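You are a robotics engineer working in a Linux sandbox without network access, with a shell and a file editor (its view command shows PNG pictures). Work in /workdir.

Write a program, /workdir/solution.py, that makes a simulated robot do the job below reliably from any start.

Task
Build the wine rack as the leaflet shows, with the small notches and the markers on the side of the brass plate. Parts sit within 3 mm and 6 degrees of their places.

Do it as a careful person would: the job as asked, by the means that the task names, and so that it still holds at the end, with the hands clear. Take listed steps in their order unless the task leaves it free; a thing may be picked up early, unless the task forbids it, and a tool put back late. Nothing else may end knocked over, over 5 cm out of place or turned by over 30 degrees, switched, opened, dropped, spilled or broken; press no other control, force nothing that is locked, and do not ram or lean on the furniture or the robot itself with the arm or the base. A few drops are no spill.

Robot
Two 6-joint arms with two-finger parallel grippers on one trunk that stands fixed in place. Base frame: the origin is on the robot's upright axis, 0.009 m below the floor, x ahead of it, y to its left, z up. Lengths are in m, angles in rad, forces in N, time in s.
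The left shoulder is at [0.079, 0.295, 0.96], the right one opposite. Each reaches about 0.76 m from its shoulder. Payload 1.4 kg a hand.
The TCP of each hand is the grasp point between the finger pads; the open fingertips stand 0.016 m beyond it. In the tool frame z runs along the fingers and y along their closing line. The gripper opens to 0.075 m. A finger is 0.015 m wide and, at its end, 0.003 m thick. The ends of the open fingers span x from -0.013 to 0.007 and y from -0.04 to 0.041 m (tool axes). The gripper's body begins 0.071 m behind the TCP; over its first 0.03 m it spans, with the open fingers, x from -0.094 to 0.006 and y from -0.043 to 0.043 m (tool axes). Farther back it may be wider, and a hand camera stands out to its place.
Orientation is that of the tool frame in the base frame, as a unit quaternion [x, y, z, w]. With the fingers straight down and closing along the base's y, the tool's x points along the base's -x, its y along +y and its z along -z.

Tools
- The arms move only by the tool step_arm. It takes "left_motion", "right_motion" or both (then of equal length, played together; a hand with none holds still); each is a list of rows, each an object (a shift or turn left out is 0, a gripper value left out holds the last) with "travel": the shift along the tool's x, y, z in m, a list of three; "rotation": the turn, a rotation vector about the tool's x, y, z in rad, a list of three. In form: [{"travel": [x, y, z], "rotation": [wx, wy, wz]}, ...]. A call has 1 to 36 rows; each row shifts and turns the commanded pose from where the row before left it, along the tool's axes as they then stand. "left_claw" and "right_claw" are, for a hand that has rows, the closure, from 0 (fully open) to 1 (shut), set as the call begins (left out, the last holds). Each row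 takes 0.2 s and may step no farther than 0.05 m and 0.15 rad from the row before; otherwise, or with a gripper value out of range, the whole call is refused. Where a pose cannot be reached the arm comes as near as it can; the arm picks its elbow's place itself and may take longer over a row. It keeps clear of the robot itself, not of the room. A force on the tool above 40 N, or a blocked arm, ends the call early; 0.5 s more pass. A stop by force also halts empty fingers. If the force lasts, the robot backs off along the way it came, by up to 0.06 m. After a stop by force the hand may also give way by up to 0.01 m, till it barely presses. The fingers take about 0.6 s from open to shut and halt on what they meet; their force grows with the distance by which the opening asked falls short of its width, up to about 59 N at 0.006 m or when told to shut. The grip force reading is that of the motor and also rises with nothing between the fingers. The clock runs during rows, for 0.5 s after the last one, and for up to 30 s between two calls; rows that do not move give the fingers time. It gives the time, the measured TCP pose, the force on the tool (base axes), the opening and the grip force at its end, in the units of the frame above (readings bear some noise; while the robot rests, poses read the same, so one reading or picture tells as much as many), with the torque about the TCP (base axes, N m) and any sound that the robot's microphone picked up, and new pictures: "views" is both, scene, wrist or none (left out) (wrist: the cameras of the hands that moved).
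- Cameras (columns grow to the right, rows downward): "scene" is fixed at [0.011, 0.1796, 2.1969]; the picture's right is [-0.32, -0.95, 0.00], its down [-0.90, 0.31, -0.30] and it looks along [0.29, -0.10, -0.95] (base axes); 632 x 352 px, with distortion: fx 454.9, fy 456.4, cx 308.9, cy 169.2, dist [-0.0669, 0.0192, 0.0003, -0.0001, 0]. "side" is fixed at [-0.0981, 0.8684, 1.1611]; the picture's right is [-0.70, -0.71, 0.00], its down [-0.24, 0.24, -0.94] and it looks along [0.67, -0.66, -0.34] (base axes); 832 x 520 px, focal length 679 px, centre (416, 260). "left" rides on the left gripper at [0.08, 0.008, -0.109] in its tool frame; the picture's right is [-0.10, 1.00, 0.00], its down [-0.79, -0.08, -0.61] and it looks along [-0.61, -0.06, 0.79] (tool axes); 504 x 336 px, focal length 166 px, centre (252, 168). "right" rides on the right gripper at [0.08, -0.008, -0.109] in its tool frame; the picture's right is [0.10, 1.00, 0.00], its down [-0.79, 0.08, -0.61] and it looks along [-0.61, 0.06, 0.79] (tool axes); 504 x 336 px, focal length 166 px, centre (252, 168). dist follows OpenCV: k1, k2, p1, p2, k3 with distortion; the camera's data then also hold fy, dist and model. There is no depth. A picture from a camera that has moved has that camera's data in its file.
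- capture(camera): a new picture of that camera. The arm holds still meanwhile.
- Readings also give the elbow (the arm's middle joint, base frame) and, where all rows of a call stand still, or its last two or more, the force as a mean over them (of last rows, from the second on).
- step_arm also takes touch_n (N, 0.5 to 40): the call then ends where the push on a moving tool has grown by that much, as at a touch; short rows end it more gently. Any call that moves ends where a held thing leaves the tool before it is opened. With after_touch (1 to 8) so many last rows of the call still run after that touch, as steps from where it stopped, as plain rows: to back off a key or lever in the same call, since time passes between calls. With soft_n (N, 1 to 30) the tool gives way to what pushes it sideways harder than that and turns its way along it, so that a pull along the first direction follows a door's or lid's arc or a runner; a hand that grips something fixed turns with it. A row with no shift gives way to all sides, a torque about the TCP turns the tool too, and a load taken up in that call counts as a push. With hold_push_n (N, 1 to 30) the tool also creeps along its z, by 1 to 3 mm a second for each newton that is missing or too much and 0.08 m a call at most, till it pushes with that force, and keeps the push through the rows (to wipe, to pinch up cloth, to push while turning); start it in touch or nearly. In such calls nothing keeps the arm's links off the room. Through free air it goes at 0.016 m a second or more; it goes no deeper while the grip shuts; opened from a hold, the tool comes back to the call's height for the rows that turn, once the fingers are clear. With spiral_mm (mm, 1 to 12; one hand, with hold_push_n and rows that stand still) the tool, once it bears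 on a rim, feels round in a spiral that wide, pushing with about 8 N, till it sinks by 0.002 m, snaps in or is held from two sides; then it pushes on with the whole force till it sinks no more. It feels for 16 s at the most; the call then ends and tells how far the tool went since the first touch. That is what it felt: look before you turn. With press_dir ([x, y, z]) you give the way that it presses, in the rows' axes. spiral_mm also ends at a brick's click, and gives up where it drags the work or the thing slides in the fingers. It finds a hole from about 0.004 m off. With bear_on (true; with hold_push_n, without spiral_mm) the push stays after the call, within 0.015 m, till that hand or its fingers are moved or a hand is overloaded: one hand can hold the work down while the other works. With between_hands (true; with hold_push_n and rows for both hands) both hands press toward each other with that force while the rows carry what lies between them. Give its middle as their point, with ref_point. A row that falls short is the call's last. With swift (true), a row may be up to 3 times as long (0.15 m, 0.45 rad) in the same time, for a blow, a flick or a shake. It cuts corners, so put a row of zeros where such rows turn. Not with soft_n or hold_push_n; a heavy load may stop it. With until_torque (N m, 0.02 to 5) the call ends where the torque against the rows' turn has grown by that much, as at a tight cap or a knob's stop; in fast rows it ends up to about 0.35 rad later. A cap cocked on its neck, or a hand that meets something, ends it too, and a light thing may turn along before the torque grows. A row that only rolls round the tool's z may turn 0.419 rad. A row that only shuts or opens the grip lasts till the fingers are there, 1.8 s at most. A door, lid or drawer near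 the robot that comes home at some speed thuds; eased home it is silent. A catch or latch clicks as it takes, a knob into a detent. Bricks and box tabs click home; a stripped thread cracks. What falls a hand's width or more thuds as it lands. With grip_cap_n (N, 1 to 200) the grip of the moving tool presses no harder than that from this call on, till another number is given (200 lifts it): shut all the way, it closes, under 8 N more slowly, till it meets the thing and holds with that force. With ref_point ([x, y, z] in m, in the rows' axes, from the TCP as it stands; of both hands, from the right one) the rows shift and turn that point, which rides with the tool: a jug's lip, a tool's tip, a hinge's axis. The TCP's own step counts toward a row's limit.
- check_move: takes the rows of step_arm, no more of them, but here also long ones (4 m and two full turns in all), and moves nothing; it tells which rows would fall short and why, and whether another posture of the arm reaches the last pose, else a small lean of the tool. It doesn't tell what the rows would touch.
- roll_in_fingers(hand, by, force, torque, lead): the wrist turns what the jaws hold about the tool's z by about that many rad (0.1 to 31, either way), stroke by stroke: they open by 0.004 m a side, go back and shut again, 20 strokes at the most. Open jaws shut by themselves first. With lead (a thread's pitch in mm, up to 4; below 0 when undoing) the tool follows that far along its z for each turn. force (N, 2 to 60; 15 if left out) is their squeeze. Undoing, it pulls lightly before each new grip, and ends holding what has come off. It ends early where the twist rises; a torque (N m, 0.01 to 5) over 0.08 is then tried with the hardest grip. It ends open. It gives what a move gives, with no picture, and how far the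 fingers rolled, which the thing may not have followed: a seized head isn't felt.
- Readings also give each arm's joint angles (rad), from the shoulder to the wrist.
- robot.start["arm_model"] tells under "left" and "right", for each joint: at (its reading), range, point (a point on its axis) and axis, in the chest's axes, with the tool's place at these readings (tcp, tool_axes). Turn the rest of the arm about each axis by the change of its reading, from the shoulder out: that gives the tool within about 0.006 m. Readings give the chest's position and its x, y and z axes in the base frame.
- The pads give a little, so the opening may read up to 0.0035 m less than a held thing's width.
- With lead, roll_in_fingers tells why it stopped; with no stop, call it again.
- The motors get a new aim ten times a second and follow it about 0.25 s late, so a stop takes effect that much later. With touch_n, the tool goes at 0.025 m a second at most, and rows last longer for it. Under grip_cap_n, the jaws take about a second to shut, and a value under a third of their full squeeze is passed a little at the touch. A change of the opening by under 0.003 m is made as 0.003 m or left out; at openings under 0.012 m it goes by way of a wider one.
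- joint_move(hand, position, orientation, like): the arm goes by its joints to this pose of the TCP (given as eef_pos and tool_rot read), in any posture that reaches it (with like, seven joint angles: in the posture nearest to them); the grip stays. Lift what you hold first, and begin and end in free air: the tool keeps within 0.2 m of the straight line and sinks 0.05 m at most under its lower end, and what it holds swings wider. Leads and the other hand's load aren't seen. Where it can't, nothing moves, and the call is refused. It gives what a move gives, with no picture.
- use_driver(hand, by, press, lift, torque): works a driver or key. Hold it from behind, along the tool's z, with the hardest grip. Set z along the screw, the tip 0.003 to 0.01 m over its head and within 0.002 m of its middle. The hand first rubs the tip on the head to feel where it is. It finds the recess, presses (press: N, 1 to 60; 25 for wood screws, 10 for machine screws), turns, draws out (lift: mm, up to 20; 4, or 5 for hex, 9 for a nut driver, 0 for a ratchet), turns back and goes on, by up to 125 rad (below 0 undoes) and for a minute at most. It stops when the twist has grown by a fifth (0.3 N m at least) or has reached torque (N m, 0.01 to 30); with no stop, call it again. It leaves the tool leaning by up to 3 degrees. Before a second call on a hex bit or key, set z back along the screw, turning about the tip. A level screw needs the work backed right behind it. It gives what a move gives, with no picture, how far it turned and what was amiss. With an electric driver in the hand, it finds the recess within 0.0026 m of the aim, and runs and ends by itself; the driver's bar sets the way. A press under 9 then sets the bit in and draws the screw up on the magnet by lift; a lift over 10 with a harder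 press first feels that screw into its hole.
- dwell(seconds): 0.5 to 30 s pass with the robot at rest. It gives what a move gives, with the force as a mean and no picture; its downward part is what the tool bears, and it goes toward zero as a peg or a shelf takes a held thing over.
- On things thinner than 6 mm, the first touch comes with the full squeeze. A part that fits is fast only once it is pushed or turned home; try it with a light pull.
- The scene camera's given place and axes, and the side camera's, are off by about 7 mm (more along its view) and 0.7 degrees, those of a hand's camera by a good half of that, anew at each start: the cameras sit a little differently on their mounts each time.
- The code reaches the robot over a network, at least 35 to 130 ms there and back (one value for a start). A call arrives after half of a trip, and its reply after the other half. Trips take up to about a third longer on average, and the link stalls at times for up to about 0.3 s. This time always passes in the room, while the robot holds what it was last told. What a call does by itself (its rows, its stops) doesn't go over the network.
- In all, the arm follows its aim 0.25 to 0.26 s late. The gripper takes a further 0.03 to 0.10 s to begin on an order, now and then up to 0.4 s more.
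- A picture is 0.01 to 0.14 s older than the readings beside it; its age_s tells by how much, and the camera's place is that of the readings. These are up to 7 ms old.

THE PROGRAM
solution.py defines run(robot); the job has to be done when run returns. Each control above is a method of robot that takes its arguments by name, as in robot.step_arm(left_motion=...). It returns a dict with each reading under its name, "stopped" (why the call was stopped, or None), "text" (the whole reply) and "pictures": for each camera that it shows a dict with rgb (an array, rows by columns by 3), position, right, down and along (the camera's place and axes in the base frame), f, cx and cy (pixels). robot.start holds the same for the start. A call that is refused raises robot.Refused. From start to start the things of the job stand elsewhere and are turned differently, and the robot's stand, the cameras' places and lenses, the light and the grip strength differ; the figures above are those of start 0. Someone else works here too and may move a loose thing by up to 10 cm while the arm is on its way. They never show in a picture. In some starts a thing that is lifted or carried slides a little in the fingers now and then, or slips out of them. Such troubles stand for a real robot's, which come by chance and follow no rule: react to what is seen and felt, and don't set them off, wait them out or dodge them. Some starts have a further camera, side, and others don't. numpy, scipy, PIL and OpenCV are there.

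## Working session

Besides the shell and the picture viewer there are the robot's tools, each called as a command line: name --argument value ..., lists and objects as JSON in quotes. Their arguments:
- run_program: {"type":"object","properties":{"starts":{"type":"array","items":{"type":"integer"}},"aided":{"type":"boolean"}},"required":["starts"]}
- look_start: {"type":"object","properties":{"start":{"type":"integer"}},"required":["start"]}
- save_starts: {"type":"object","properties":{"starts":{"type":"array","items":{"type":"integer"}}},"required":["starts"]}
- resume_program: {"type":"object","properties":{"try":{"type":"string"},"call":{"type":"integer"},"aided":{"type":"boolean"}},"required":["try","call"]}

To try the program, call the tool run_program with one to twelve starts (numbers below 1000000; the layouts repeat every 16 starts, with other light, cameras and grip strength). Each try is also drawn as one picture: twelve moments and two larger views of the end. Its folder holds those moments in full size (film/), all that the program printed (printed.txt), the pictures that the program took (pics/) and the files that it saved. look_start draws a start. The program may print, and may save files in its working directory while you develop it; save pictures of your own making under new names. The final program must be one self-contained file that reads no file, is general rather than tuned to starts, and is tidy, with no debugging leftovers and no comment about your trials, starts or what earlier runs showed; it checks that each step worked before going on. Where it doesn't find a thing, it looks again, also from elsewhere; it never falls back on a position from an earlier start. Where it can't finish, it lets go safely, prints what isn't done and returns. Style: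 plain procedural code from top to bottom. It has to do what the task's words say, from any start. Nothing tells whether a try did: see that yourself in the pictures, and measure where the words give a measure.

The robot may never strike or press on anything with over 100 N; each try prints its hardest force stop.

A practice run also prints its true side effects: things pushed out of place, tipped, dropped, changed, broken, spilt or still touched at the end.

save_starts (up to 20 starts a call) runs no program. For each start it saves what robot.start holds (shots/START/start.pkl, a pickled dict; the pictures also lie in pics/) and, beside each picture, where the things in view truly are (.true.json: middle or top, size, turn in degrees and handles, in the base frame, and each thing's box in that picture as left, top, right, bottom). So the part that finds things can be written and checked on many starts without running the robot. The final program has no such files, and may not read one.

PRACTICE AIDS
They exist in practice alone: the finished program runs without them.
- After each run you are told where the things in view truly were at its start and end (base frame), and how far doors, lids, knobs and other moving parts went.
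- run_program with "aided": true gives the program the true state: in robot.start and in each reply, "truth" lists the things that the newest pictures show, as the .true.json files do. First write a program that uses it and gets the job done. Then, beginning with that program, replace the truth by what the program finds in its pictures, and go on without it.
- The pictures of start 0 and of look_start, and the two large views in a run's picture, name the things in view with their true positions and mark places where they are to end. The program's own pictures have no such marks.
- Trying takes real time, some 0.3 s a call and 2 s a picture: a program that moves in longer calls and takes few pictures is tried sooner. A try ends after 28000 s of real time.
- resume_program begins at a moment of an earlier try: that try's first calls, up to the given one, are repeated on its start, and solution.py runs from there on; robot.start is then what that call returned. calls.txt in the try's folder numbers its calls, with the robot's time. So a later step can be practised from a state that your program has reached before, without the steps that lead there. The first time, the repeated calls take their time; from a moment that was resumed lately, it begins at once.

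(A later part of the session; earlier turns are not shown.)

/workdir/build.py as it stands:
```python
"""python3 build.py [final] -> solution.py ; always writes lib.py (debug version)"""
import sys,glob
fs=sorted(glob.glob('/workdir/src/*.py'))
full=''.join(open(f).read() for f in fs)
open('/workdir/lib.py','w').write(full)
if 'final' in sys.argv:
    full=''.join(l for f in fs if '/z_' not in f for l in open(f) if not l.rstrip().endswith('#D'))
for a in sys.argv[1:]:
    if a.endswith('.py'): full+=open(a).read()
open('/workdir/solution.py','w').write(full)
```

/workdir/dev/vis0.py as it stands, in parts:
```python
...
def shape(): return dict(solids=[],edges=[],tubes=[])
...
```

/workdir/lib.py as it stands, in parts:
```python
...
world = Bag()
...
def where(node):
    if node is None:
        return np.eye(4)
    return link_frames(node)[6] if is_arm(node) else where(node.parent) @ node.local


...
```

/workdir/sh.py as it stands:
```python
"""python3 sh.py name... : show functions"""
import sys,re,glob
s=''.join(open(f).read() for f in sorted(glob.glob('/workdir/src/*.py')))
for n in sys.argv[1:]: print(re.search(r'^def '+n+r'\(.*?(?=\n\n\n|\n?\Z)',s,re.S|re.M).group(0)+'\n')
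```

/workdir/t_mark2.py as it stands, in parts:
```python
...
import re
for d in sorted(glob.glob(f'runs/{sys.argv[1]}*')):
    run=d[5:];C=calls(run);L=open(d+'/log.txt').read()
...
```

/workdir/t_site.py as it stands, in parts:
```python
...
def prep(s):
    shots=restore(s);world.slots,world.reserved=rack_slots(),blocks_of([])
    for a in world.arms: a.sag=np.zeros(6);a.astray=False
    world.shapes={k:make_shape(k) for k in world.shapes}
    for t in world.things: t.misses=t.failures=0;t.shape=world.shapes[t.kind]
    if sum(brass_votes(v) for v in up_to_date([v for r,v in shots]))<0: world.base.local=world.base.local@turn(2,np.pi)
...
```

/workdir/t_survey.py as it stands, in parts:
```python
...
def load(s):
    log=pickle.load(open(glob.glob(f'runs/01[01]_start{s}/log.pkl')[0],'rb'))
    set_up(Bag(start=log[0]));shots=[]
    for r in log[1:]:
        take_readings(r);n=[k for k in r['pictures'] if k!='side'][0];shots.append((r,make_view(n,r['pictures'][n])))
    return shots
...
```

run_program --starts '[76,77,78,79,80,81,82,83,84,85,86,87]'

```text
start 76: the program ran to its end; ended at 1752 s after 862 calls; force stops 0; side effects: none; picture: runs/026_start76/film.png
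truly, at the start (base frame, m): wine rack base middle [0.451, 0.079, 0.751], turned -95.0 degrees; bottle rail middle [0.506, 0.258, 0.76], turned -15.0 degrees; neck rail middle [0.437, -0.105, 0.76], turned -3.0 degrees; red wine marker middle [0.261, 0.27, 0.747], turned -138.0 degrees; rack post middle [0.306, 0.384, 0.769], turned 42.0 degrees; rack post middle [0.305, -0.003, 0.769], turned -132.0 degrees; rack post middle [0.474, 0.548, 0.769], turned 97.0 degrees; rack post middle [0.611, 0.561, 0.769], turned 85.0 degrees; bottle rail middle [0.463, 0.362, 0.76], turned -5.0 degrees; neck rail middle [0.415, -0.153, 0.76], turned -6.0 degrees; green wine marker middle [0.298, 0.156, 0.747], turned -136.0 degrees; rack post middle [0.243, 0.153, 0.769], turned -172.0 degrees; rack post middle [0.357, 0.27, 0.769], turned 1.0 degrees; rack post middle [0.237, -0.126, 0.769], turned -89.0 degrees; rack post middle [0.252, -0.29, 0.769], turned 25.0 degrees; bottle rail middle [0.477, 0.41, 0.76], turned -6.0 degrees
truly, at the end (base frame, m): wine rack base middle [0.317, 0.076, 0.751], turned -88.0 degrees; bottle rail middle [0.397, 0.078, 0.782], turned -88.0 degrees; neck rail middle [0.237, 0.075, 0.978], turned 91.0 degrees; red wine marker middle [0.237, 0.074, 0.783], turned 91.0 degrees; rack post middle [0.394, 0.187, 0.929], turned 9.0 degrees; rack post middle [0.4, -0.03, 0.831], turned 142.0 degrees; rack post middle [0.4, -0.029, 0.929], turned 24.0 degrees; rack post middle [0.234, 0.183, 0.929], turned 77.0 degrees; bottle rail middle [0.397, 0.079, 0.978], turned -89.0 degrees; neck rail middle [0.237, 0.075, 0.88], turned 91.0 degrees; green wine marker middle [0.237, 0.075, 0.881], turned 91.0 degrees; rack post middle [0.234, 0.182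, 0.831], turned 139.0 degrees; rack post middle [0.394, 0.186, 0.831], turned -49.0 degrees; rack post middle [0.24, -0.033, 0.929], turned 133.0 degrees; rack post middle [0.24, -0.034, 0.831], turned -80.0 degrees; bottle rail middle [0.397, 0.079, 0.88], turned -88.0 degrees
The rack is built.

start 77: the program ran to its end; ended at 1996 s after 929 calls; force stops 0; side effects: none; picture: runs/026_start77/film.png
truly, at the start (base frame, m): wine rack base middle [0.495, 0.008, 0.754], turned -4.0 degrees; bottle rail middle [0.552, 0.155, 0.763], turned -12.0 degrees; neck rail middle [0.58, -0.511, 0.763], turned -172.0 degrees; red wine marker middle [0.335, -0.202, 0.75], turned 129.0 degrees; rack post middle [0.367, 0.331, 0.772], turned 110.0 degrees; rack post middle [0.432, 0.419, 0.772], turned -98.0 degrees; rack post middle [0.311, 0.072, 0.772], turned -109.0 degrees; rack post middle [0.333, 0.137, 0.772], turned 117.0 degrees; bottle rail middle [0.646, 0.414, 0.763], turned -29.0 degrees; neck rail middle [0.495, -0.217, 0.763], turned 18.0 degrees; green wine marker middle [0.292, -0.074, 0.75], turned -79.0 degrees; rack post middle [0.306, 0.001, 0.772], turned 24.0 degrees; rack post middle [0.274, -0.145, 0.772], turned 124.0 degrees; rack post middle [0.272, -0.23, 0.772], turned 107.0 degrees; rack post middle [0.334, -0.123, 0.772], turned -86.0 degrees; bottle rail middle [0.538, 0.242, 0.763], turned -8.0 degrees
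truly, at the end (base frame, m): wine rack base middle [0.421, -0.053, 0.754], turned -24.0 degrees; bottle rail middle [0.454, 0.02, 0.883], turned -24.0 degrees; neck rail middle [0.388, -0.125, 0.981], turned 155.0 degrees; red wine marker middle [0.388, -0.126, 0.786], turned 156.0 degrees; rack post middle [0.356, 0.065, 0.834], turned -153.0 degrees; rack post middle [0.552, -0.024, 0.834], turned -114.0 degrees; rack post middle [0.486, -0.17, 0.834], turned 133.0 degrees; rack post middle [0.356, 0.065, 0.932], turned 139.0 degrees; bottle rail middle [0.454, 0.02, 0.981], turned -24.0 degrees; neck rail middle [0.388, -0.125, 0.785], turned -24.0 degrees; green wine marker middle [0.388, -0.125, 0.884], turned 156.0 degrees; rack post middle [0.486, -0.17, 0.932], turned 102.0 degrees; rack post middle [0.29, -0.081, 0.932], turned -11.0 degrees; rack post middle [0.289, -0.081, 0.834], turned 96.0 degrees; rack post middle [0.552, -0.024, 0.932], turned -38.0 degrees; bottle rail middle [0.454, 0.02, 0.785], turned -24.0 degrees
The rack is built.

start 78: the program ran to its end; ended at 2364 s after 997 calls; force stops 1, the hardest at 40 N; side effects: none; picture: runs/026_start78/film.png
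truly, at the start (base frame, m): wine rack base middle [0.554, 0.073, 0.757], turned -89.0 degrees; bottle rail middle [0.545, 0.249, 0.766], turned -8.0 degrees; neck rail middle [0.543, -0.123, 0.766], turned 164.0 degrees; red wine marker middle [0.313, 0.089, 0.754], turned 80.0 degrees; rack post middle [0.453, 0.427, 0.775], turned 129.0 degrees; rack post middle [0.393, 0.372, 0.775], turned -25.0 degrees; rack post middle [0.372, 0.427, 0.775], turned -10.0 degrees; rack post middle [0.403, 0.166, 0.775], turned -36.0 degrees; bottle rail middle [0.631, 0.333, 0.766], turned 4.0 degrees; neck rail middle [0.528, -0.196, 0.766], turned -6.0 degrees; green wine marker middle [0.306, -0.066, 0.754], turned -146.0 degrees; rack post middle [0.357, -0.12, 0.775], turned 21.0 degrees; rack post middle [0.25, -0.3, 0.775], turned -79.0 degrees; rack post middle [0.306, 0.007, 0.775], turned 162.0 degrees; rack post middle [0.269, -0.258, 0.775], turned 89.0 degrees; bottle rail middle [0.473, 0.48, 0.766], turned -9.0 degrees
truly, at the end (base frame, m): wine rack base middle [0.428, 0.091, 0.757], turned -70.0 degrees; bottle rail middle [0.503, 0.119, 0.788], turned -70.0 degrees; neck rail middle [0.353, 0.064, 0.788], turned -70.0 degrees; red wine marker middle [0.353, 0.063, 0.79], turned 110.0 degrees; rack post middle [0.54, 0.018, 0.837], turned 33.0 degrees; rack post middle [0.39, -0.037, 0.837], turned -17.0 degrees; rack post middle [0.315, 0.165, 0.837], turned -58.0 degrees; rack post middle [0.466, 0.221, 0.837], turned -7.0 degrees; bottle rail middle [0.503, 0.119, 0.984], turned -70.0 degrees; neck rail middle [0.352, 0.065, 0.984], turned 110.0 degrees; green wine marker middle [0.353, 0.064, 0.888], turned 110.0 degrees; rack post middle [0.315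, 0.166, 0.935], turned 72.0 degrees; rack post middle [0.466, 0.221, 0.935], turned 17.0 degrees; rack post middle [0.389, -0.037, 0.935], turned 155.0 degrees; rack post middle [0.54, 0.018, 0.935], turned 161.0 degrees; bottle rail middle [0.503, 0.119, 0.886], turned -70.0 degrees
The rack is built.

start 79: the program ran to its end; ended at 1906 s after 935 calls; force stops 0; side effects: none; picture: runs/026_start79/film.png
truly, at the start (base frame, m): wine rack base middle [0.484, 0.152, 0.758], turned -83.0 degrees; bottle rail middle [0.419, 0.344, 0.767], turned 4.0 degrees; neck rail middle [0.44, -0.044, 0.767], turned -5.0 degrees; red wine marker middle [0.297, 0.208, 0.755], turned 110.0 degrees; rack post middle [0.227, 0.142, 0.776], turned 94.0 degrees; rack post middle [0.247, 0.473, 0.776], turned -77.0 degrees; rack post middle [0.374, 0.608, 0.776], turned -44.0 degrees; rack post middle [0.315, 0.392, 0.776], turned 172.0 degrees; bottle rail middle [0.478, 0.391, 0.767], turned 1.0 degrees; neck rail middle [0.445, -0.117, 0.767], turned 6.0 degrees; green wine marker middle [0.243, 0.399, 0.755], turned -16.0 degrees; rack post middle [0.28, 0.278, 0.776], turned -41.0 degrees; rack post middle [0.279, 0.011, 0.776], turned 157.0 degrees; rack post middle [0.354, -0.296, 0.776], turned -137.0 degrees; rack post middle [0.299, -0.3, 0.776], turned 57.0 degrees; bottle rail middle [0.422, 0.442, 0.767], turned -1.0 degrees
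truly, at the end (base frame, m): wine rack base middle [0.312, 0.053, 0.758], turned -84.0 degrees; bottle rail middle [0.391, 0.063, 0.887], turned -84.0 degrees; neck rail middle [0.232, 0.045, 0.789], turned 96.0 degrees; red wine marker middle [0.232, 0.045, 0.791], turned 96.0 degrees; rack post middle [0.38, 0.17, 0.838], turned 139.0 degrees; rack post middle [0.22, 0.152, 0.838], turned 137.0 degrees; rack post middle [0.379, 0.17, 0.936], turned -120.0 degrees; rack post middle [0.22, 0.152, 0.936], turned 141.0 degrees; bottle rail middle [0.391, 0.063, 0.985], turned -84.0 degrees; neck rail middle [0.232, 0.045, 0.985], turned 96.0 degrees; green wine marker middle [0.232, 0.045, 0.889], turned -84.0 degrees; rack post middle [0.244, -0.062, 0.936], turned -23.0 degrees; rack post middle [0.403, -0.045, 0.936], turned 133.0 degrees; rack post middle [0.403, -0.045, 0.838], turned -164.0 degrees; rack post middle [0.244, -0.063, 0.838], turned 117.0 degrees; bottle rail middle [0.391, 0.062, 0.789], turned -84.0 degrees
The rack is built.

start 80: the program ran to its end; ended at 2237 s after 989 calls; force stops 1, the hardest at 40 N; side effects: none; picture: runs/026_start80/film.png
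truly, at the start (base frame, m): wine rack base middle [0.563, 0.139, 0.754], turned -81.0 degrees; bottle rail middle [0.493, 0.308, 0.763], turned 9.0 degrees; neck rail middle [0.577, -0.042, 0.763], turned 6.0 degrees; red wine marker middle [0.33, 0.141, 0.75], turned -107.0 degrees; rack post middle [0.374, 0.216, 0.772], turned -124.0 degrees; rack post middle [0.275, 0.529, 0.772], turned 115.0 degrees; rack post middle [0.344, 0.552, 0.772], turned -137.0 degrees; rack post middle [0.301, 0.462, 0.772], turned 34.0 degrees; bottle rail middle [0.443, 0.347, 0.763], turned 10.0 degrees; neck rail middle [0.584, -0.105, 0.763], turned 4.0 degrees; green wine marker middle [0.401, 0.146, 0.75], turned -153.0 degrees; rack post middle [0.375, -0.069, 0.772], turned -14.0 degrees; rack post middle [0.521, -0.278, 0.772], turned -45.0 degrees; rack post middle [0.382, -0.213, 0.772], turned 139.0 degrees; rack post middle [0.692, -0.238, 0.772], turned -66.0 degrees; bottle rail middle [0.462, 0.429, 0.763], turned 24.0 degrees
truly, at the end (base frame, m): wine rack base middle [0.409, 0.068, 0.754], turned -80.0 degrees; bottle rail middle [0.487, 0.081, 0.981], turned -80.0 degrees; neck rail middle [0.33, 0.053, 0.981], turned 100.0 degrees; red wine marker middle [0.33, 0.053, 0.786], turned -80.0 degrees; rack post middle [0.507, -0.025, 0.932], turned 96.0 degrees; rack post middle [0.349, -0.053, 0.834], turned -34.0 degrees; rack post middle [0.468, 0.188, 0.834], turned 179.0 degrees; rack post middle [0.311, 0.16, 0.834], turned 174.0 degrees; bottle rail middle [0.487, 0.081, 0.883], turned -80.0 degrees; neck rail middle [0.33, 0.053, 0.883], turned 100.0 degrees; green wine marker middle [0.33, 0.054, 0.884], turned 100.0 degrees; rack post middle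 [0.349, -0.053, 0.932], turned 23.0 degrees; rack post middle [0.468, 0.188, 0.932], turned 7.0 degrees; rack post middle [0.506, -0.025, 0.834], turned -169.0 degrees; rack post middle [0.311, 0.159, 0.932], turned -16.0 degrees; bottle rail middle [0.487, 0.081, 0.785], turned -80.0 degrees
The rack is built.

start 81: the program ran to its end; ended at 2153 s after 963 calls; force stops 0; side effects: none; picture: runs/026_start81/film.png
truly, at the start (base frame, m): wine rack base middle [0.582, 0.066, 0.753], turned -76.0 degrees; bottle rail middle [0.471, 0.229, 0.762], turned -166.0 degrees; neck rail middle [0.582, -0.142, 0.762], turned 5.0 degrees; red wine marker middle [0.397, -0.179, 0.75], turned 97.0 degrees; rack post middle [0.256, 0.404, 0.771], turned 91.0 degrees; rack post middle [0.322, 0.427, 0.771], turned 180.0 degrees; rack post middle [0.445, 0.01, 0.771], turned -123.0 degrees; rack post middle [0.4, -0.037, 0.771], turned 161.0 degrees; bottle rail middle [0.51, 0.3, 0.762], turned 3.0 degrees; neck rail middle [0.584, -0.22, 0.762], turned 10.0 degrees; green wine marker middle [0.34, -0.038, 0.75], turned 44.0 degrees; rack post middle [0.443, -0.086, 0.771], turned 60.0 degrees; rack post middle [0.418, -0.393, 0.771], turned 137.0 degrees; rack post middle [0.519, -0.362, 0.771], turned 175.0 degrees; rack post middle [0.38, -0.245, 0.771], turned 37.0 degrees; bottle rail middle [0.493, 0.359, 0.762], turned 9.0 degrees
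truly, at the end (base frame, m): wine rack base middle [0.39, 0.068, 0.753], turned -79.0 degrees; bottle rail middle [0.469, 0.083, 0.784], turned 101.0 degrees; neck rail middle [0.312, 0.054, 0.784], turned 101.0 degrees; red wine marker middle [0.312, 0.053, 0.786], turned 101.0 degrees; rack post middle [0.292, 0.16, 0.833], turned -91.0 degrees; rack post middle [0.449, 0.19, 0.833], turned 50.0 degrees; rack post middle [0.449, 0.19, 0.931], turned -163.0 degrees; rack post middle [0.332, -0.052, 0.931], turned -177.0 degrees; bottle rail middle [0.469, 0.084, 0.882], turned -79.0 degrees; neck rail middle [0.312, 0.054, 0.882], turned 101.0 degrees; green wine marker middle [0.312, 0.053, 0.884], turned 101.0 degrees; rack post middle [0.489, -0.023, 0.833], turned 113.0 degrees; rack post middle [0.332, -0.053, 0.833], turned -158.0 degrees; rack post middle [0.489, -0.023, 0.931], turned -166.0 degrees; rack post middle [0.292, 0.16, 0.931], turned 48.0 degrees; bottle rail middle [0.469, 0.083, 0.98], turned -79.0 degrees
The rack is built.

start 82: the program ran to its end; ended at 2520 s after 1123 calls; force stops 1, the hardest at 40 N; side effects: none; picture: runs/026_start82/film.png
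truly, at the start (base frame, m): wine rack base middle [0.583, 0.103, 0.753], turned -89.0 degrees; bottle rail middle [0.585, 0.306, 0.762], turned -2.0 degrees; neck rail middle [0.667, -0.116, 0.762], turned -2.0 degrees; red wine marker middle [0.378, 0.177, 0.749], turned 90.0 degrees; rack post middle [0.399, 0.097, 0.771], turned -96.0 degrees; rack post middle [0.448, 0.555, 0.771], turned -73.0 degrees; rack post middle [0.367, 0.46, 0.771], turned 20.0 degrees; rack post middle [0.44, 0.166, 0.771], turned -175.0 degrees; bottle rail middle [0.47, 0.364, 0.762], turned 3.0 degrees; neck rail middle [0.594, -0.17, 0.762], turned -1.0 degrees; green wine marker middle [0.417, 0.283, 0.749], turned 72.0 degrees; rack post middle [0.432, -0.073, 0.771], turned 123.0 degrees; rack post middle [0.663, -0.393, 0.771], turned 56.0 degrees; rack post middle [0.378, -0.36, 0.771], turned 173.0 degrees; rack post middle [0.428, -0.144, 0.771], turned -109.0 degrees; bottle rail middle [0.616, 0.421, 0.762], turned 4.0 degrees
truly, at the end (base frame, m): wine rack base middle [0.441, 0.014, 0.753], turned -85.0 degrees; bottle rail middle [0.52, 0.022, 0.784], turned -85.0 degrees; neck rail middle [0.361, 0.006, 0.784], turned 95.0 degrees; red wine marker middle [0.36, 0.006, 0.785], turned 95.0 degrees; rack post middle [0.371, -0.101, 0.931], turned -39.0 degrees; rack post middle [0.351, 0.114, 0.833], turned -175.0 degrees; rack post middle [0.51, 0.13, 0.833], turned 12.0 degrees; rack post middle [0.51, 0.13, 0.931], turned 149.0 degrees; bottle rail middle [0.52, 0.022, 0.882], turned -85.0 degrees; neck rail middle [0.361, 0.007, 0.882], turned 95.0 degrees; green wine marker middle [0.36, 0.008, 0.883], turned -84.0 degrees; rack post middle [0.53, -0.085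, 0.931], turned 113.0 degrees; rack post middle [0.35, 0.114, 0.931], turned 117.0 degrees; rack post middle [0.53, -0.085, 0.833], turned 155.0 degrees; rack post middle [0.371, -0.101, 0.833], turned -70.0 degrees; bottle rail middle [0.52, 0.022, 0.98], turned -85.0 degrees
The rack is built.

start 83: the program ran to its end; ended at 2010 s after 936 calls; force stops 0; side effects: none; picture: runs/026_start83/film.png
truly, at the start (base frame, m): wine rack base middle [0.521, 0.021, 0.762], turned -84.0 degrees; bottle rail middle [0.485, 0.209, 0.771], turned -1.0 degrees; neck rail middle [0.53, -0.146, 0.771], turned 2.0 degrees; red wine marker middle [0.324, 0.164, 0.758], turned -44.0 degrees; rack post middle [0.442, 0.333, 0.78], turned 21.0 degrees; rack post middle [0.284, 0.346, 0.78], turned 92.0 degrees; rack post middle [0.413, 0.538, 0.78], turned 48.0 degrees; rack post middle [0.37, 0.378, 0.78], turned 140.0 degrees; bottle rail middle [0.475, 0.281, 0.771], turned 0.0 degrees; neck rail middle [0.447, -0.217, 0.771], turned 9.0 degrees; green wine marker middle [0.364, -0.032, 0.758], turned 55.0 degrees; rack post middle [0.322, -0.31, 0.78], turned 125.0 degrees; rack post middle [0.299, 0.101, 0.78], turned 67.0 degrees; rack post middle [0.313, -0.086, 0.78], turned 97.0 degrees; rack post middle [0.314, -0.41, 0.78], turned 124.0 degrees; bottle rail middle [0.591, 0.388, 0.771], turned 12.0 degrees
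truly, at the end (base frame, m): wine rack base middle [0.429, -0.027, 0.762], turned -36.0 degrees; bottle rail middle [0.476, 0.037, 0.793], turned -37.0 degrees; neck rail middle [0.381, -0.092, 0.793], turned -36.0 degrees; red wine marker middle [0.38, -0.091, 0.794], turned -36.0 degrees; rack post middle [0.389, 0.101, 0.94], turned -75.0 degrees; rack post middle [0.468, -0.156, 0.94], turned -37.0 degrees; rack post middle [0.563, -0.027, 0.94], turned -50.0 degrees; rack post middle [0.389, 0.102, 0.842], turned 65.0 degrees; bottle rail middle [0.476, 0.037, 0.989], turned -37.0 degrees; neck rail middle [0.381, -0.092, 0.989], turned -36.0 degrees; green wine marker middle [0.381, -0.091, 0.892], turned -36.0 degrees; rack post middle [0.294, -0.027, 0.842], turned -123.0 degrees; rack post middle [0.294, -0.028, 0.94], turned 54.0 degrees; rack post middle [0.468, -0.156, 0.842], turned 82.0 degrees; rack post middle [0.563, -0.027, 0.842], turned 112.0 degrees; bottle rail middle [0.476, 0.037, 0.891], turned -37.0 degrees
The rack is built.

start 84: the program ran to its end; ended at 2554 s after 1087 calls; force stops 0; side effects: none; picture: runs/026_start84/film.png
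truly, at the start (base frame, m): wine rack base middle [0.617, -0.156, 0.763], turned -99.0 degrees; bottle rail middle [0.611, 0.04, 0.772], turned -24.0 degrees; neck rail middle [0.562, -0.322, 0.772], turned -14.0 degrees; red wine marker middle [0.425, 0.114, 0.76], turned 176.0 degrees; rack post middle [0.551, 0.23, 0.781], turned 80.0 degrees; rack post middle [0.402, 0.066, 0.781], turned 89.0 degrees; rack post middle [0.446, -0.015, 0.781], turned -139.0 degrees; rack post middle [0.448, 0.21, 0.781], turned 84.0 degrees; bottle rail middle [0.627, 0.119, 0.772], turned -12.0 degrees; neck rail middle [0.525, -0.375, 0.772], turned -21.0 degrees; green wine marker middle [0.325, -0.333, 0.76], turned 126.0 degrees; rack post middle [0.385, -0.245, 0.781], turned 35.0 degrees; rack post middle [0.45, -0.121, 0.781], turned 41.0 degrees; rack post middle [0.294, -0.453, 0.781], turned 93.0 degrees; rack post middle [0.47, -0.181, 0.781], turned -6.0 degrees; bottle rail middle [0.786, 0.132, 0.772], turned 165.0 degrees
truly, at the end (base frame, m): wine rack base middle [0.481, -0.029, 0.763], turned -119.0 degrees; bottle rail middle [0.551, -0.067, 0.99], turned 61.0 degrees; neck rail middle [0.41, 0.01, 0.892], turned 61.0 degrees; red wine marker middle [0.41, 0.01, 0.796], turned 61.0 degrees; rack post middle [0.462, 0.104, 0.843], turned 70.0 degrees; rack post middle [0.603, 0.028, 0.941], turned 108.0 degrees; rack post middle [0.359, -0.085, 0.941], turned 140.0 degrees; rack post middle [0.603, 0.028, 0.843], turned 102.0 degrees; bottle rail middle [0.551, -0.067, 0.794], turned 61.0 degrees; neck rail middle [0.41, 0.01, 0.99], turned 61.0 degrees; green wine marker middle [0.411, 0.01, 0.894], turned -119.0 degrees; rack post middle [0.499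, -0.162, 0.843], turned 96.0 degrees; rack post middle [0.499, -0.162, 0.941], turned -8.0 degrees; rack post middle [0.462, 0.105, 0.941], turned 109.0 degrees; rack post middle [0.358, -0.085, 0.843], turned 52.0 degrees; bottle rail middle [0.551, -0.067, 0.892], turned -119.0 degrees
The rack is built.

start 85: the program ran to its end; ended at 1832 s after 882 calls; force stops 0; side effects: none; picture: runs/026_start85/film.png
truly, at the start (base frame, m): wine rack base middle [0.477, -0.022, 0.762], turned -98.0 degrees; bottle rail middle [0.495, 0.174, 0.771], turned -10.0 degrees; neck rail middle [0.428, -0.205, 0.771], turned -6.0 degrees; red wine marker middle [0.335, 0.342, 0.758], turned 116.0 degrees; rack post middle [0.291, -0.102, 0.78], turned 179.0 degrees; rack post middle [0.478, 0.408, 0.78], turned 141.0 degrees; rack post middle [0.414, 0.365, 0.78], turned 129.0 degrees; rack post middle [0.292, 0.261, 0.78], turned 94.0 degrees; bottle rail middle [0.617, 0.209, 0.771], turned 168.0 degrees; neck rail middle [0.418, -0.275, 0.771], turned -6.0 degrees; green wine marker middle [0.296, 0.045, 0.758], turned -82.0 degrees; rack post middle [0.23, -0.111, 0.78], turned -20.0 degrees; rack post middle [0.349, 0.092, 0.78], turned -172.0 degrees; rack post middle [0.419, -0.376, 0.78], turned 15.0 degrees; rack post middle [0.202, -0.331, 0.78], turned 151.0 degrees; bottle rail middle [0.581, 0.298, 0.771], turned -18.0 degrees
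truly, at the end (base frame, m): wine rack base middle [0.363, -0.004, 0.762], turned -77.0 degrees; bottle rail middle [0.441, 0.015, 0.891], turned -77.0 degrees; neck rail middle [0.285, -0.022, 0.793], turned 103.0 degrees; red wine marker middle [0.285, -0.023, 0.794], turned 103.0 degrees; rack post middle [0.466, -0.09, 0.842], turned -165.0 degrees; rack post middle [0.416, 0.12, 0.94], turned 99.0 degrees; rack post middle [0.466, -0.09, 0.94], turned 37.0 degrees; rack post middle [0.261, 0.083, 0.842], turned 29.0 degrees; bottle rail middle [0.441, 0.015, 0.989], turned 103.0 degrees; neck rail middle [0.285, -0.021, 0.989], turned 103.0 degrees; green wine marker middle [0.285, -0.021, 0.892], turned -77.0 degrees; rack post middle [0.261, 0.084, 0.94], turned 15.0 degrees; rack post middle [0.417, 0.12, 0.842], turned 72.0 degrees; rack post middle [0.31, -0.127, 0.842], turned 71.0 degrees; rack post middle [0.31, -0.126, 0.94], turned 97.0 degrees; bottle rail middle [0.441, 0.015, 0.793], turned -77.0 degrees
The rack is built.

start 86: the program ran to its end; ended at 2111 s after 942 calls; force stops 0; side effects: none; picture: runs/026_start86/film.png
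truly, at the start (base frame, m): wine rack base middle [0.606, -0.012, 0.755], turned -99.0 degrees; bottle rail middle [0.562, 0.214, 0.764], turned -12.0 degrees; neck rail middle [0.552, -0.199, 0.764], turned -14.0 degrees; red wine marker middle [0.49, 0.166, 0.751], turned -160.0 degrees; rack post middle [0.458, 0.415, 0.773], turned -83.0 degrees; rack post middle [0.579, 0.449, 0.773], turned -69.0 degrees; rack post middle [0.433, 0.194, 0.773], turned 34.0 degrees; rack post middle [0.417, 0.332, 0.773], turned 71.0 degrees; bottle rail middle [0.717, 0.242, 0.764], turned -9.0 degrees; neck rail middle [0.498, -0.251, 0.764], turned -15.0 degrees; green wine marker middle [0.427, 0.066, 0.751], turned -158.0 degrees; rack post middle [0.439, -0.079, 0.773], turned 129.0 degrees; rack post middle [0.424, -0.333, 0.773], turned -60.0 degrees; rack post middle [0.343, -0.346, 0.773], turned -79.0 degrees; rack post middle [0.381, -0.279, 0.773], turned -37.0 degrees; bottle rail middle [0.651, 0.343, 0.764], turned -21.0 degrees
truly, at the end (base frame, m): wine rack base middle [0.457, -0.1, 0.755], turned -44.0 degrees; bottle rail middle [0.512, -0.042, 0.786], turned -44.0 degrees; neck rail middle [0.402, -0.158, 0.884], turned -43.0 degrees; red wine marker middle [0.403, -0.158, 0.787], turned 136.0 degrees; rack post middle [0.434, 0.033, 0.933], turned -124.0 degrees; rack post middle [0.48, -0.232, 0.933], turned -117.0 degrees; rack post middle [0.434, 0.033, 0.835], turned 11.0 degrees; rack post middle [0.323, -0.083, 0.933], turned 38.0 degrees; bottle rail middle [0.512, -0.042, 0.982], turned -43.0 degrees; neck rail middle [0.401, -0.158, 0.982], turned -43.0 degrees; green wine marker middle [0.402, -0.158, 0.885], turned 137.0 degrees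; rack post middle [0.591, -0.116, 0.933], turned 150.0 degrees; rack post middle [0.48, -0.232, 0.835], turned -101.0 degrees; rack post middle [0.324, -0.083, 0.835], turned -167.0 degrees; rack post middle [0.591, -0.116, 0.835], turned 23.0 degrees; bottle rail middle [0.512, -0.042, 0.884], turned -44.0 degrees
The rack is built.

start 87: the program ran to its end; ended at 2204 s after 952 calls; force stops 0; side effects: none; picture: runs/026_start87/film.png
truly, at the start (base frame, m): wine rack base middle [0.603, 0.078, 0.754], turned -84.0 degrees; bottle rail middle [0.677, 0.309, 0.763], turned 2.0 degrees; neck rail middle [0.608, -0.098, 0.763], turned -4.0 degrees; red wine marker middle [0.402, 0.097, 0.751], turned -156.0 degrees; rack post middle [0.422, 0.164, 0.772], turned 149.0 degrees; rack post middle [0.432, 0.033, 0.772], turned -35.0 degrees; rack post middle [0.491, 0.28, 0.772], turned -63.0 degrees; rack post middle [0.676, 0.427, 0.772], turned 31.0 degrees; bottle rail middle [0.518, 0.355, 0.763], turned 0.0 degrees; neck rail middle [0.564, -0.184, 0.763], turned -8.0 degrees; green wine marker middle [0.357, 0.257, 0.751], turned 22.0 degrees; rack post middle [0.4, -0.153, 0.772], turned -66.0 degrees; rack post middle [0.404, -0.066, 0.772], turned -4.0 degrees; rack post middle [0.458, 0.096, 0.772], turned 116.0 degrees; rack post middle [0.414, -0.369, 0.772], turned 4.0 degrees; bottle rail middle [0.546, 0.606, 0.763], turned 173.0 degrees
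truly, at the end (base frame, m): wine rack base middle [0.449, 0.096, 0.754], turned -77.0 degrees; bottle rail middle [0.527, 0.114, 0.981], turned -77.0 degrees; neck rail middle [0.371, 0.078, 0.883], turned 103.0 degrees; red wine marker middle [0.371, 0.079, 0.787], turned 103.0 degrees; rack post middle [0.55, 0.009, 0.932], turned 56.0 degrees; rack post middle [0.504, 0.22, 0.834], turned 57.0 degrees; rack post middle [0.347, 0.184, 0.932], turned 53.0 degrees; rack post middle [0.395, -0.027, 0.932], turned -25.0 degrees; bottle rail middle [0.527, 0.114, 0.785], turned -77.0 degrees; neck rail middle [0.371, 0.079, 0.981], turned 103.0 degrees; green wine marker middle [0.371, 0.079, 0.885], turned -77.0 degrees; rack post middle [0.503, 0.22, 0.932], turned -62.0 degrees; rack post middle [0.551, 0.009, 0.834], turned 30.0 degrees; rack post middle [0.348, 0.184, 0.834], turned 72.0 degrees; rack post middle [0.395, -0.027, 0.834], turned 21.0 degrees; bottle rail middle [0.527, 0.114, 0.883], turned 103.0 degrees
The rack is built.
```

```bash
cd /workdir && ls runs/026_start76 runs/026_start76/film; ls runs/026_start76/pics | tail -5; ls runs/026_start76/pics | wc -l; cat > endm.py <<'E'
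import sys,glob,cv2,numpy as np
T=[]
for d in sorted(glob.glob(f'runs/{sys.argv[1]}*'),key=lambda s:int(s.split('start')[1])):
    f=sorted(glob.glob(d+'/film/*'));f=[x for x in f if x.endswith(('png','jpg'))][-1]
    im=cv2.imread(f);h,w=im.shape[:2]
    c=cv2.resize(im[int(.15*h):int(.8*h),int(.3*w):int(.66*w)],(400,400),interpolation=cv2.INTER_CUBIC)
    cv2.putText(c,d.split('start')[1],(5,25),0,.8,(0,255,255),2);T.append(c)
while len(T)%4:T.append(0*T[0])
cv2.imwrite('v/end.png',np.vstack([np.hstack(T[i:i+4]) for i in range(0,len(T),4)]))
E
python3 endm.py 026
```

```text
runs/026_start76:
calls.txt
film
film.png
pics
printed.txt
solution.py

runs/026_start76/film:
00_0s.png
01_36s.png
02_113s.png
03_167s.png
04_267s.png
05_384s.png
06_603s.png
07_836s.png
08_1036s.png
09_1216s.png
10_1503s.png
11_1752s.png
915_left.png
918_left.json
918_left.png
921_left.json
921_left.png
414
```

View /workdir/v/end.png

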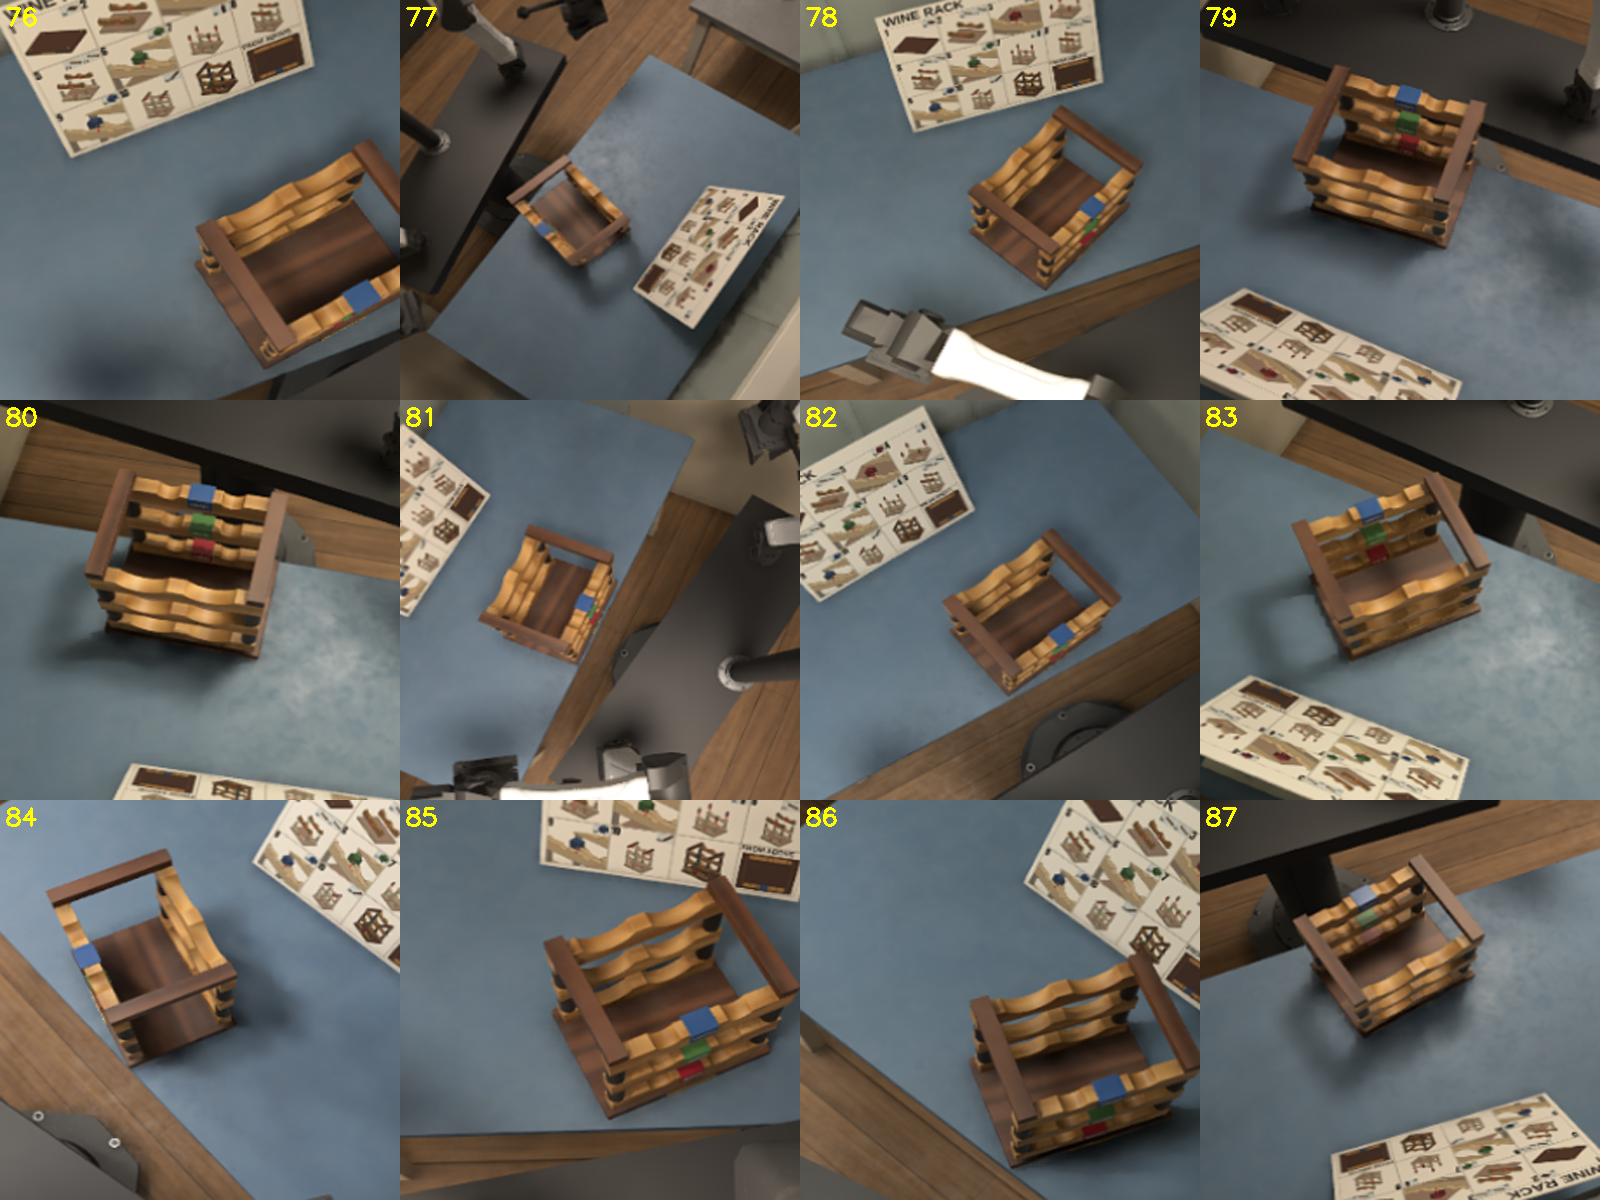

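```bash
cd /workdir && cat runs/026_start76/pics/921_left.json | head -c 600; echo; cat > brass.py <<'E'
import sys,glob,cv2,json,numpy as np
B={76:(.317,.076,.751,-88),77:(.421,-.053,.754,-24),78:(.428,.091,.757,-70),79:(.312,.053,.758,-84),80:(.409,.068,.754,-80),81:(.39,.068,.753,-79),82:(.441,.014,.753,-85),83:(.429,-.027,.762,-36),84:(.481,-.029,.763,-119),85:(.363,-.004,.762,-77),86:(.457,-.1,.755,-44),87:(.449,.096,.754,-77)}
T=[]
for s,(x,y,z,a) in B.items():
    a=np.radians(a);n=np.array([np.sin(a),-np.cos(a),0]);p=np.array([x,y,z+.015])+.1*n;best=None
    F=sorted(glob.glob(f'runs/026_start{s}/pics/*.json'),key=lambda f:int(f.split('/')[-1].split('_')[0]))
    for f in F[int(len(F)*.5):]:
        c=json.load(open(f));d=p-c['position'];q=np.array([c['right'],c['down'],c['along']])@d
        if q[2]<.05: continue
        u=q[:2]/q[2]*c['f']+[c['cx'],c['cy']]
        if not(40<u[0]<2*c['cx']-40 and 30<u[1]<(c['cy']*2-30 if c['f']>200 else 150)): continue
        sc=-(d@n)/np.linalg.norm(d)*c['f']/q[2]
        if best is None or sc>best[0]:best=(sc,f,u,c['f']/q[2])
    sc,f,u,k=best;im=cv2.imread(f[:-4]+'png');z=400/(.26*k)
    c=cv2.warpAffine(im,np.array([[z,0,200-z*u[0]],[0,z,150-z*u[1]]]),(400,300),flags=cv2.INTER_CUBIC);c=(255*(c/255)**.7).astype(np.uint8)
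    cv2.putText(c,f'{s} '+f.split('/')[-1][:-5],(5,25),0,.7,(0,255,255),2);T.append(c)
cv2.imwrite('v/brass.png',np.vstack([np.hstack(T[i:i+4]) for i in range(0,len(T),4)]))
E
python3 brass.py; cat dry.sh; cat $(grep -o "[a-z_0-9]*\.py" dry.sh | grep -v build | head -1)
```

```text
{"position": [0.1621, 0.1188, 1.1545], "right": [-0.2923, 0.8349, -0.4663], "down": [0.6211, 0.5366, 0.5713], "along": [0.7273, -0.1225, -0.6754], "f": 165.7, "cx": 252.0, "cy": 168.0, "age_s": 0.014}
python3 build.py; (python3 t_dry.py 16 17 18 19 20 21 22 23 > v/o1.txt &  python3 t_dry.py 24 25 26 27 28 29 30 31 > v/o2.txt; wait); cat v/o1.txt v/o2.txt | grep -v "rack is built\|Not mounted" | tr -d "':,{}"
"""kinematic dry run"""
from t_site import *
import lib
G=Bag(min=1,moves=0)
def fstep(arms,paths,**o):
    for a,p in zip(arms,paths):
        T=chain(a.shoulder,np.vstack([a.command,p]))[6];s=to_six(inv(T[:-1])@T[1:])
        a.command=a.angles=p[-1]
        if a.name+'_claw' in o:
            a.opening=(1-o[a.name+'_claw'])*.075
            if a.opening==0: a.opening=G.width
    return True
def flook(name):
    for t in world.things: t.amiss=False;t.match=1
    return Bag(frame=where(world.cameras[name]))
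rf=lib.reach_for
def freach(arm,thing,grip,width): G.width=width;return rf(arm,thing,grip,width)
lib.step=fstep;lib.look=flook;lib.reach_for=freach;lib.press=lambda a,t,f:lib.ease(a,t);lib.nod_down=lambda m,h:lib.ease(m.arm,aim(m,max(h,0)));lib.debug_start=lambda r:r
pr=lib.plan_raking
def frake(part):
    G.plan=pr(part);return G.plan
def fseek(t):
    assume(t,world.table,pose(.88*G.plan[2][:3,3])@where(t),.3);t.misses=0;return True
lib.plan_raking=frake;lib.seek=fseek
DBG.files=False;DBG.resumed=True
if __name__=='__main__':
  for s in map(int,sys.argv[1:]):
    prep(s);world.caution=1;[setattr(t,"checked_at",0) for t in world.things];DBG.count=0;DBG.lines=[];DBG.turns=60;t=time.time()
    for a in world.arms: a.angles=a.command=command_for(a,posture(a,*PARKED))
    world.site,world.placed=choose_site(),False
    try: lib.run(None)
    except Exception: debug('EXC',traceback.format_exc()[-400:])
    open(f'v/dry{s}.txt','w').write('\n'.join(DBG.lines));c=lambda w:sum(w in l for l in DBG.lines)
    print(s,f'{time.time()-t:.0f}s','vacant',len(vacant_slots()),{w:c(w) for w in('MOVE',' table ','SLIDE','RAKE','  route','NO ROUTE',"FAILED",'EXC')},flush=True)
    debug_dump(f'v/end{s}.pkl')
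```

View /workdir/v/brass.png

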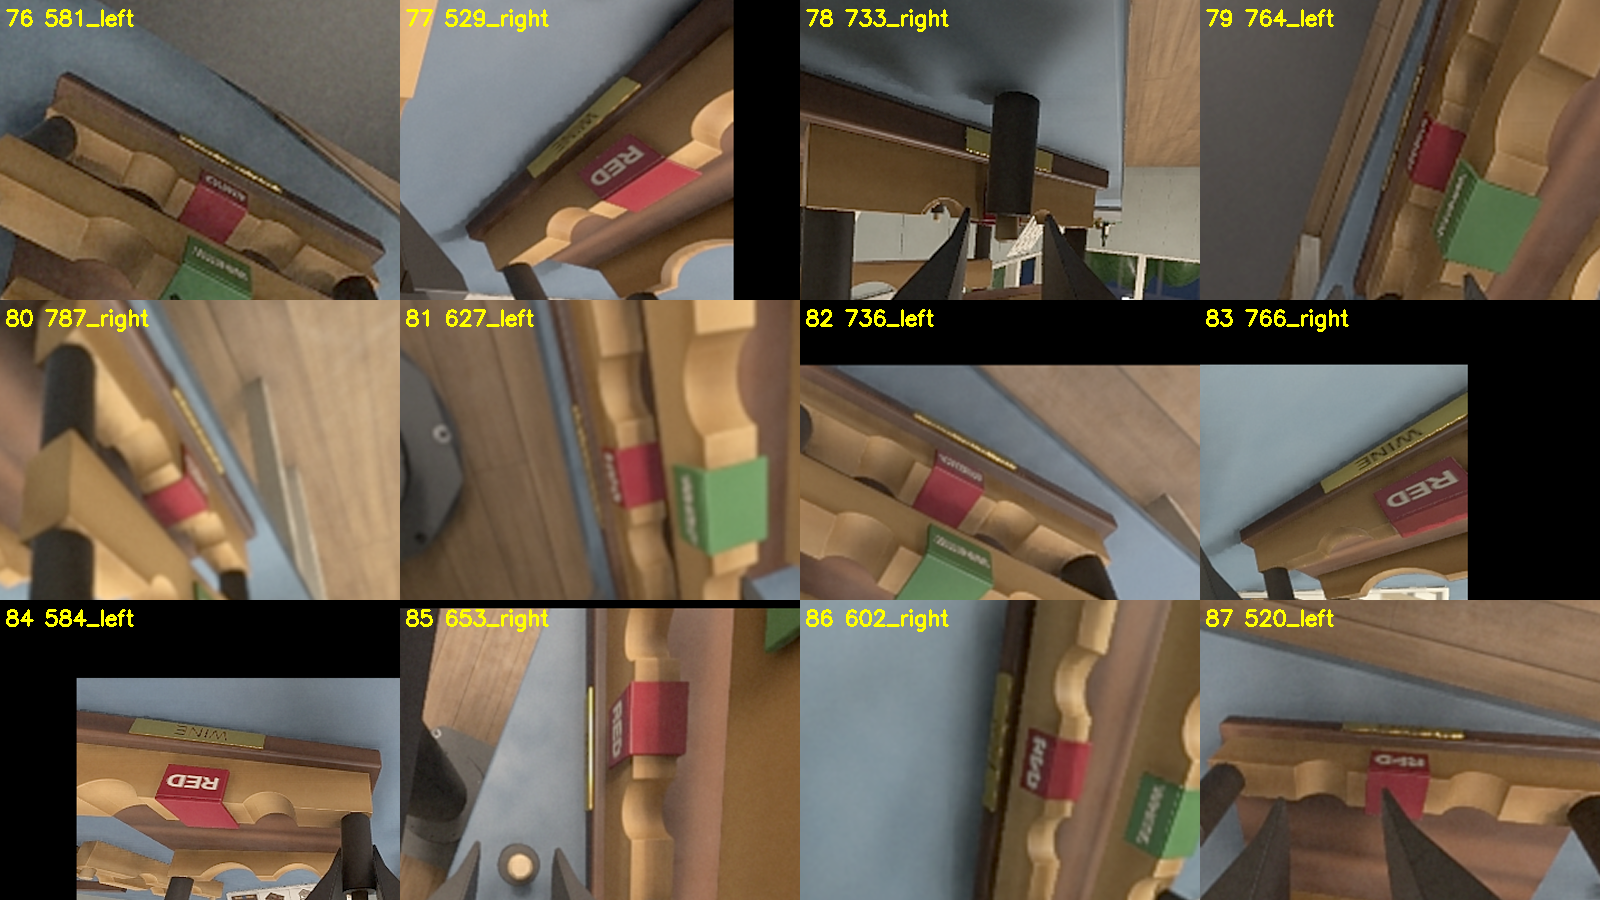

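```bash
cd /workdir && cat t_site.py; python3 sh.py run bring_base fixtures; cat > t_lay.py <<'E'
from t_site import *
for s in range(16,32):
    prep(s);f,h=world.table.edge;f=where(world.table)@f;b=where(world.base)
    L=[t for t in world.things if t.kind=='leaflet'][0]
    print(s,'table',f[:2,3],np.round(h,2),np.degrees(np.arctan2(f[1,0],f[0,0])).round(),'base',b[:2,3],np.degrees(np.arctan2(b[1,0],b[0,0])).round(),'rel',(inv(f)@b)[:2,3],'leaf',(inv(b)@where(L))[:2,3])
E
python3 t_lay.py
```

```text
from t_col import *
def prep(s):
    shots=restore(s);world.slots,world.reserved=rack_slots(),blocks_of([])
    for a in world.arms: a.sag=np.zeros(6);a.astray=False
    world.shapes={k:make_shape(k) for k in world.shapes}
    for t in world.things: t.misses=t.failures=0;t.shape=world.shapes[t.kind]
    if sum(brass_votes(v) for v in up_to_date([v for r,v in shots]))<0: world.base.local=world.base.local@turn(2,np.pi)
def top(extra=[]):
    im=np.full((330,560,3),255,np.uint8);uv=lambda p:np.int32(np.c_[280-p[:,1]*370,345-p[:,0]*370])
    f,h=world.table.edge;cv2.polylines(im,[uv(carry(where(world.table)@f,CORNERS[[0,1,3,2]]*[*h,0]))],True,(200,150,100))
    cols=[(128,128,128),(255,200,100),(0,160,255),(150,230,255),(30,60,130),(0,0,0),(0,0,255),(0,200,0),(255,0,0),(200,200,200)]
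    for t in found_things(): cv2.fillConvexPoly(im,cv2.convexHull(uv(carry(where(t),t.shape.edges[:,:3]))),cols[t.shape.colour])
    for f in extra: cv2.polylines(im,[uv(carry(f,CORNERS[[0,1,3,2]]*[.13,.1,0]))],False,(255,0,255),2)
    for a in world.arms: cv2.circle(im,tuple(uv(a.shoulder[None,:3,3])[0].tolist()),int(.49*370),(0,200,0))
    return im
if __name__=='__main__':
  ims=[]
  for s in range(16,32):
    prep(s);t=time.time();S=choose_site();print(s,f'{time.time()-t:.0f}s',S[:2,3],np.degrees(heading(S)).round(),DBG.lines[-1].split(']')[-2]);ims.append(top([S]))
  mont(ims,'v/a.png',4,.85)
def run(robot):
    robot = debug_start(robot)  #D
    try:
        prepare(robot)
        build()
    except RuntimeError as trouble:
        print('Stopped:', trouble)
    debug_save()  #D
    for arm in world.arms:
        if held_by(arm):
            put_aside(arm)
        park(arm)
    print('Not mounted: ' + ', '.join(slot.kind for slot in vacant_slots()) if vacant_slots() else 'The rack is built.')

def bring_base():
    """Does the next thing toward having the base in good reach, with room round it. Tells whether that is so."""
    world.site = choose_site()
    here, there = sum(.25 * slot_costs(slot, np.array([where(world.base), world.site])) ** 2 for slot in world.slots)
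    debug('here', here, there)  #D
    settled = here < there + .8 + .4 * world.base.failures or world.base.failures > 6
    if settled:
        world.site = where(world.base)
    path = slide_path(where(world.base), world.site, 12)
    world.reserved = blocks_of([(world.base.shape, frame) for frame in path])
    margin = 0 if settled else min(.02 + .005 * world.base.failures, .035)
    if clear_away([part for part in loose_parts() if part.failures < 4 and is_in_the_way(part, margin)]):
        return False
    if not settled:
        slide_base(path)
        world.base.failures += 1
    return settled

def fixtures():
    """Shapes and poses of what stays where it is."""
    leaflets = [(thing.shape, where(thing)) for thing in found_things() if thing.kind == 'leaflet']
    return leaflets + [(SHELF, np.eye(4))]

16 table [0.632 0.175] [0.35 0.6 ] 11.0 base [0.557 0.144] -81.0 rel [-0.079 -0.016] leaf [-0.144  0.225]
17 table [0.636 0.063] [0.35 0.6 ] 9.0 base [0.581 0.065] -76.0 rel [-0.054  0.011] leaf [0.027 0.223]
18 table [0.669 0.105] [0.6  0.35] 88.0 base [0.584 0.11 ] -89.0 rel [0.001 0.085] leaf [-0.035  0.254]
19 table [0.578 0.052] [0.35 0.6 ] 3.0 base [0.52  0.023] -83.0 rel [-0.059 -0.026] leaf [0.003 0.238]
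20 table [ 0.671 -0.156] [0.6  0.35] 77.0 base [ 0.614 -0.156] -99.0 rel [-0.013  0.056] leaf [0.036 0.248]
21 table [ 0.556 -0.024] [0.6  0.35] 80.0 base [ 0.476 -0.016] -97.0 rel [-0.006  0.08 ] leaf [0.063 0.245]
22 table [ 0.664 -0.002] [0.6  0.35] 76.0 base [ 0.604 -0.006] -98.0 rel [-0.018  0.057] leaf [0.029 0.218]
23 table [0.675 0.107] [0.35 0.6 ] 1.0 base [0.603 0.079] -85.0 rel [-0.072 -0.027] leaf [0.047 0.264]
24 table [ 0.511 -0.12 ] [0.6  0.35] 81.0 base [ 0.455 -0.089] -95.0 rel [0.022 0.06 ] leaf [0.018 0.254]
25 table [ 0.537 -0.025] [0.6  0.35] 79.0 base [0.455 0.005] -101.0 rel [0.014 0.086] leaf [-0.036  0.278]
26 table [0.619 0.116] [0.6  0.35] 88.0 base [0.535 0.071] -2.0 rel [-0.048  0.083] leaf [0.261 0.116]
27 table [0.662 0.011] [0.6  0.35] 79.0 base [0.559 0.024] -105.0 rel [-0.006  0.104] leaf [-0.018  0.27 ]
28 table [0.535 0.088] [0.6  0.35] 84.0 base [0.45  0.078] -95.0 rel [-0.019  0.084] leaf [-0.01   0.282]
29 table [ 0.616 -0.039] [0.6  0.35] 80.0 base [0.497 0.01 ] -4.0 rel [0.028 0.125] leaf [0.28  0.006]
30 table [0.61  0.057] [0.6  0.35] 83.0 base [0.552 0.079] -88.0 rel [0.015 0.06 ] leaf [0.067 0.23 ]
31 table [0.544 0.142] [0.35 0.6 ] 1.0 base [0.477 0.154] -83.0 rel [-0.067  0.012] leaf [0.072 0.205]
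```

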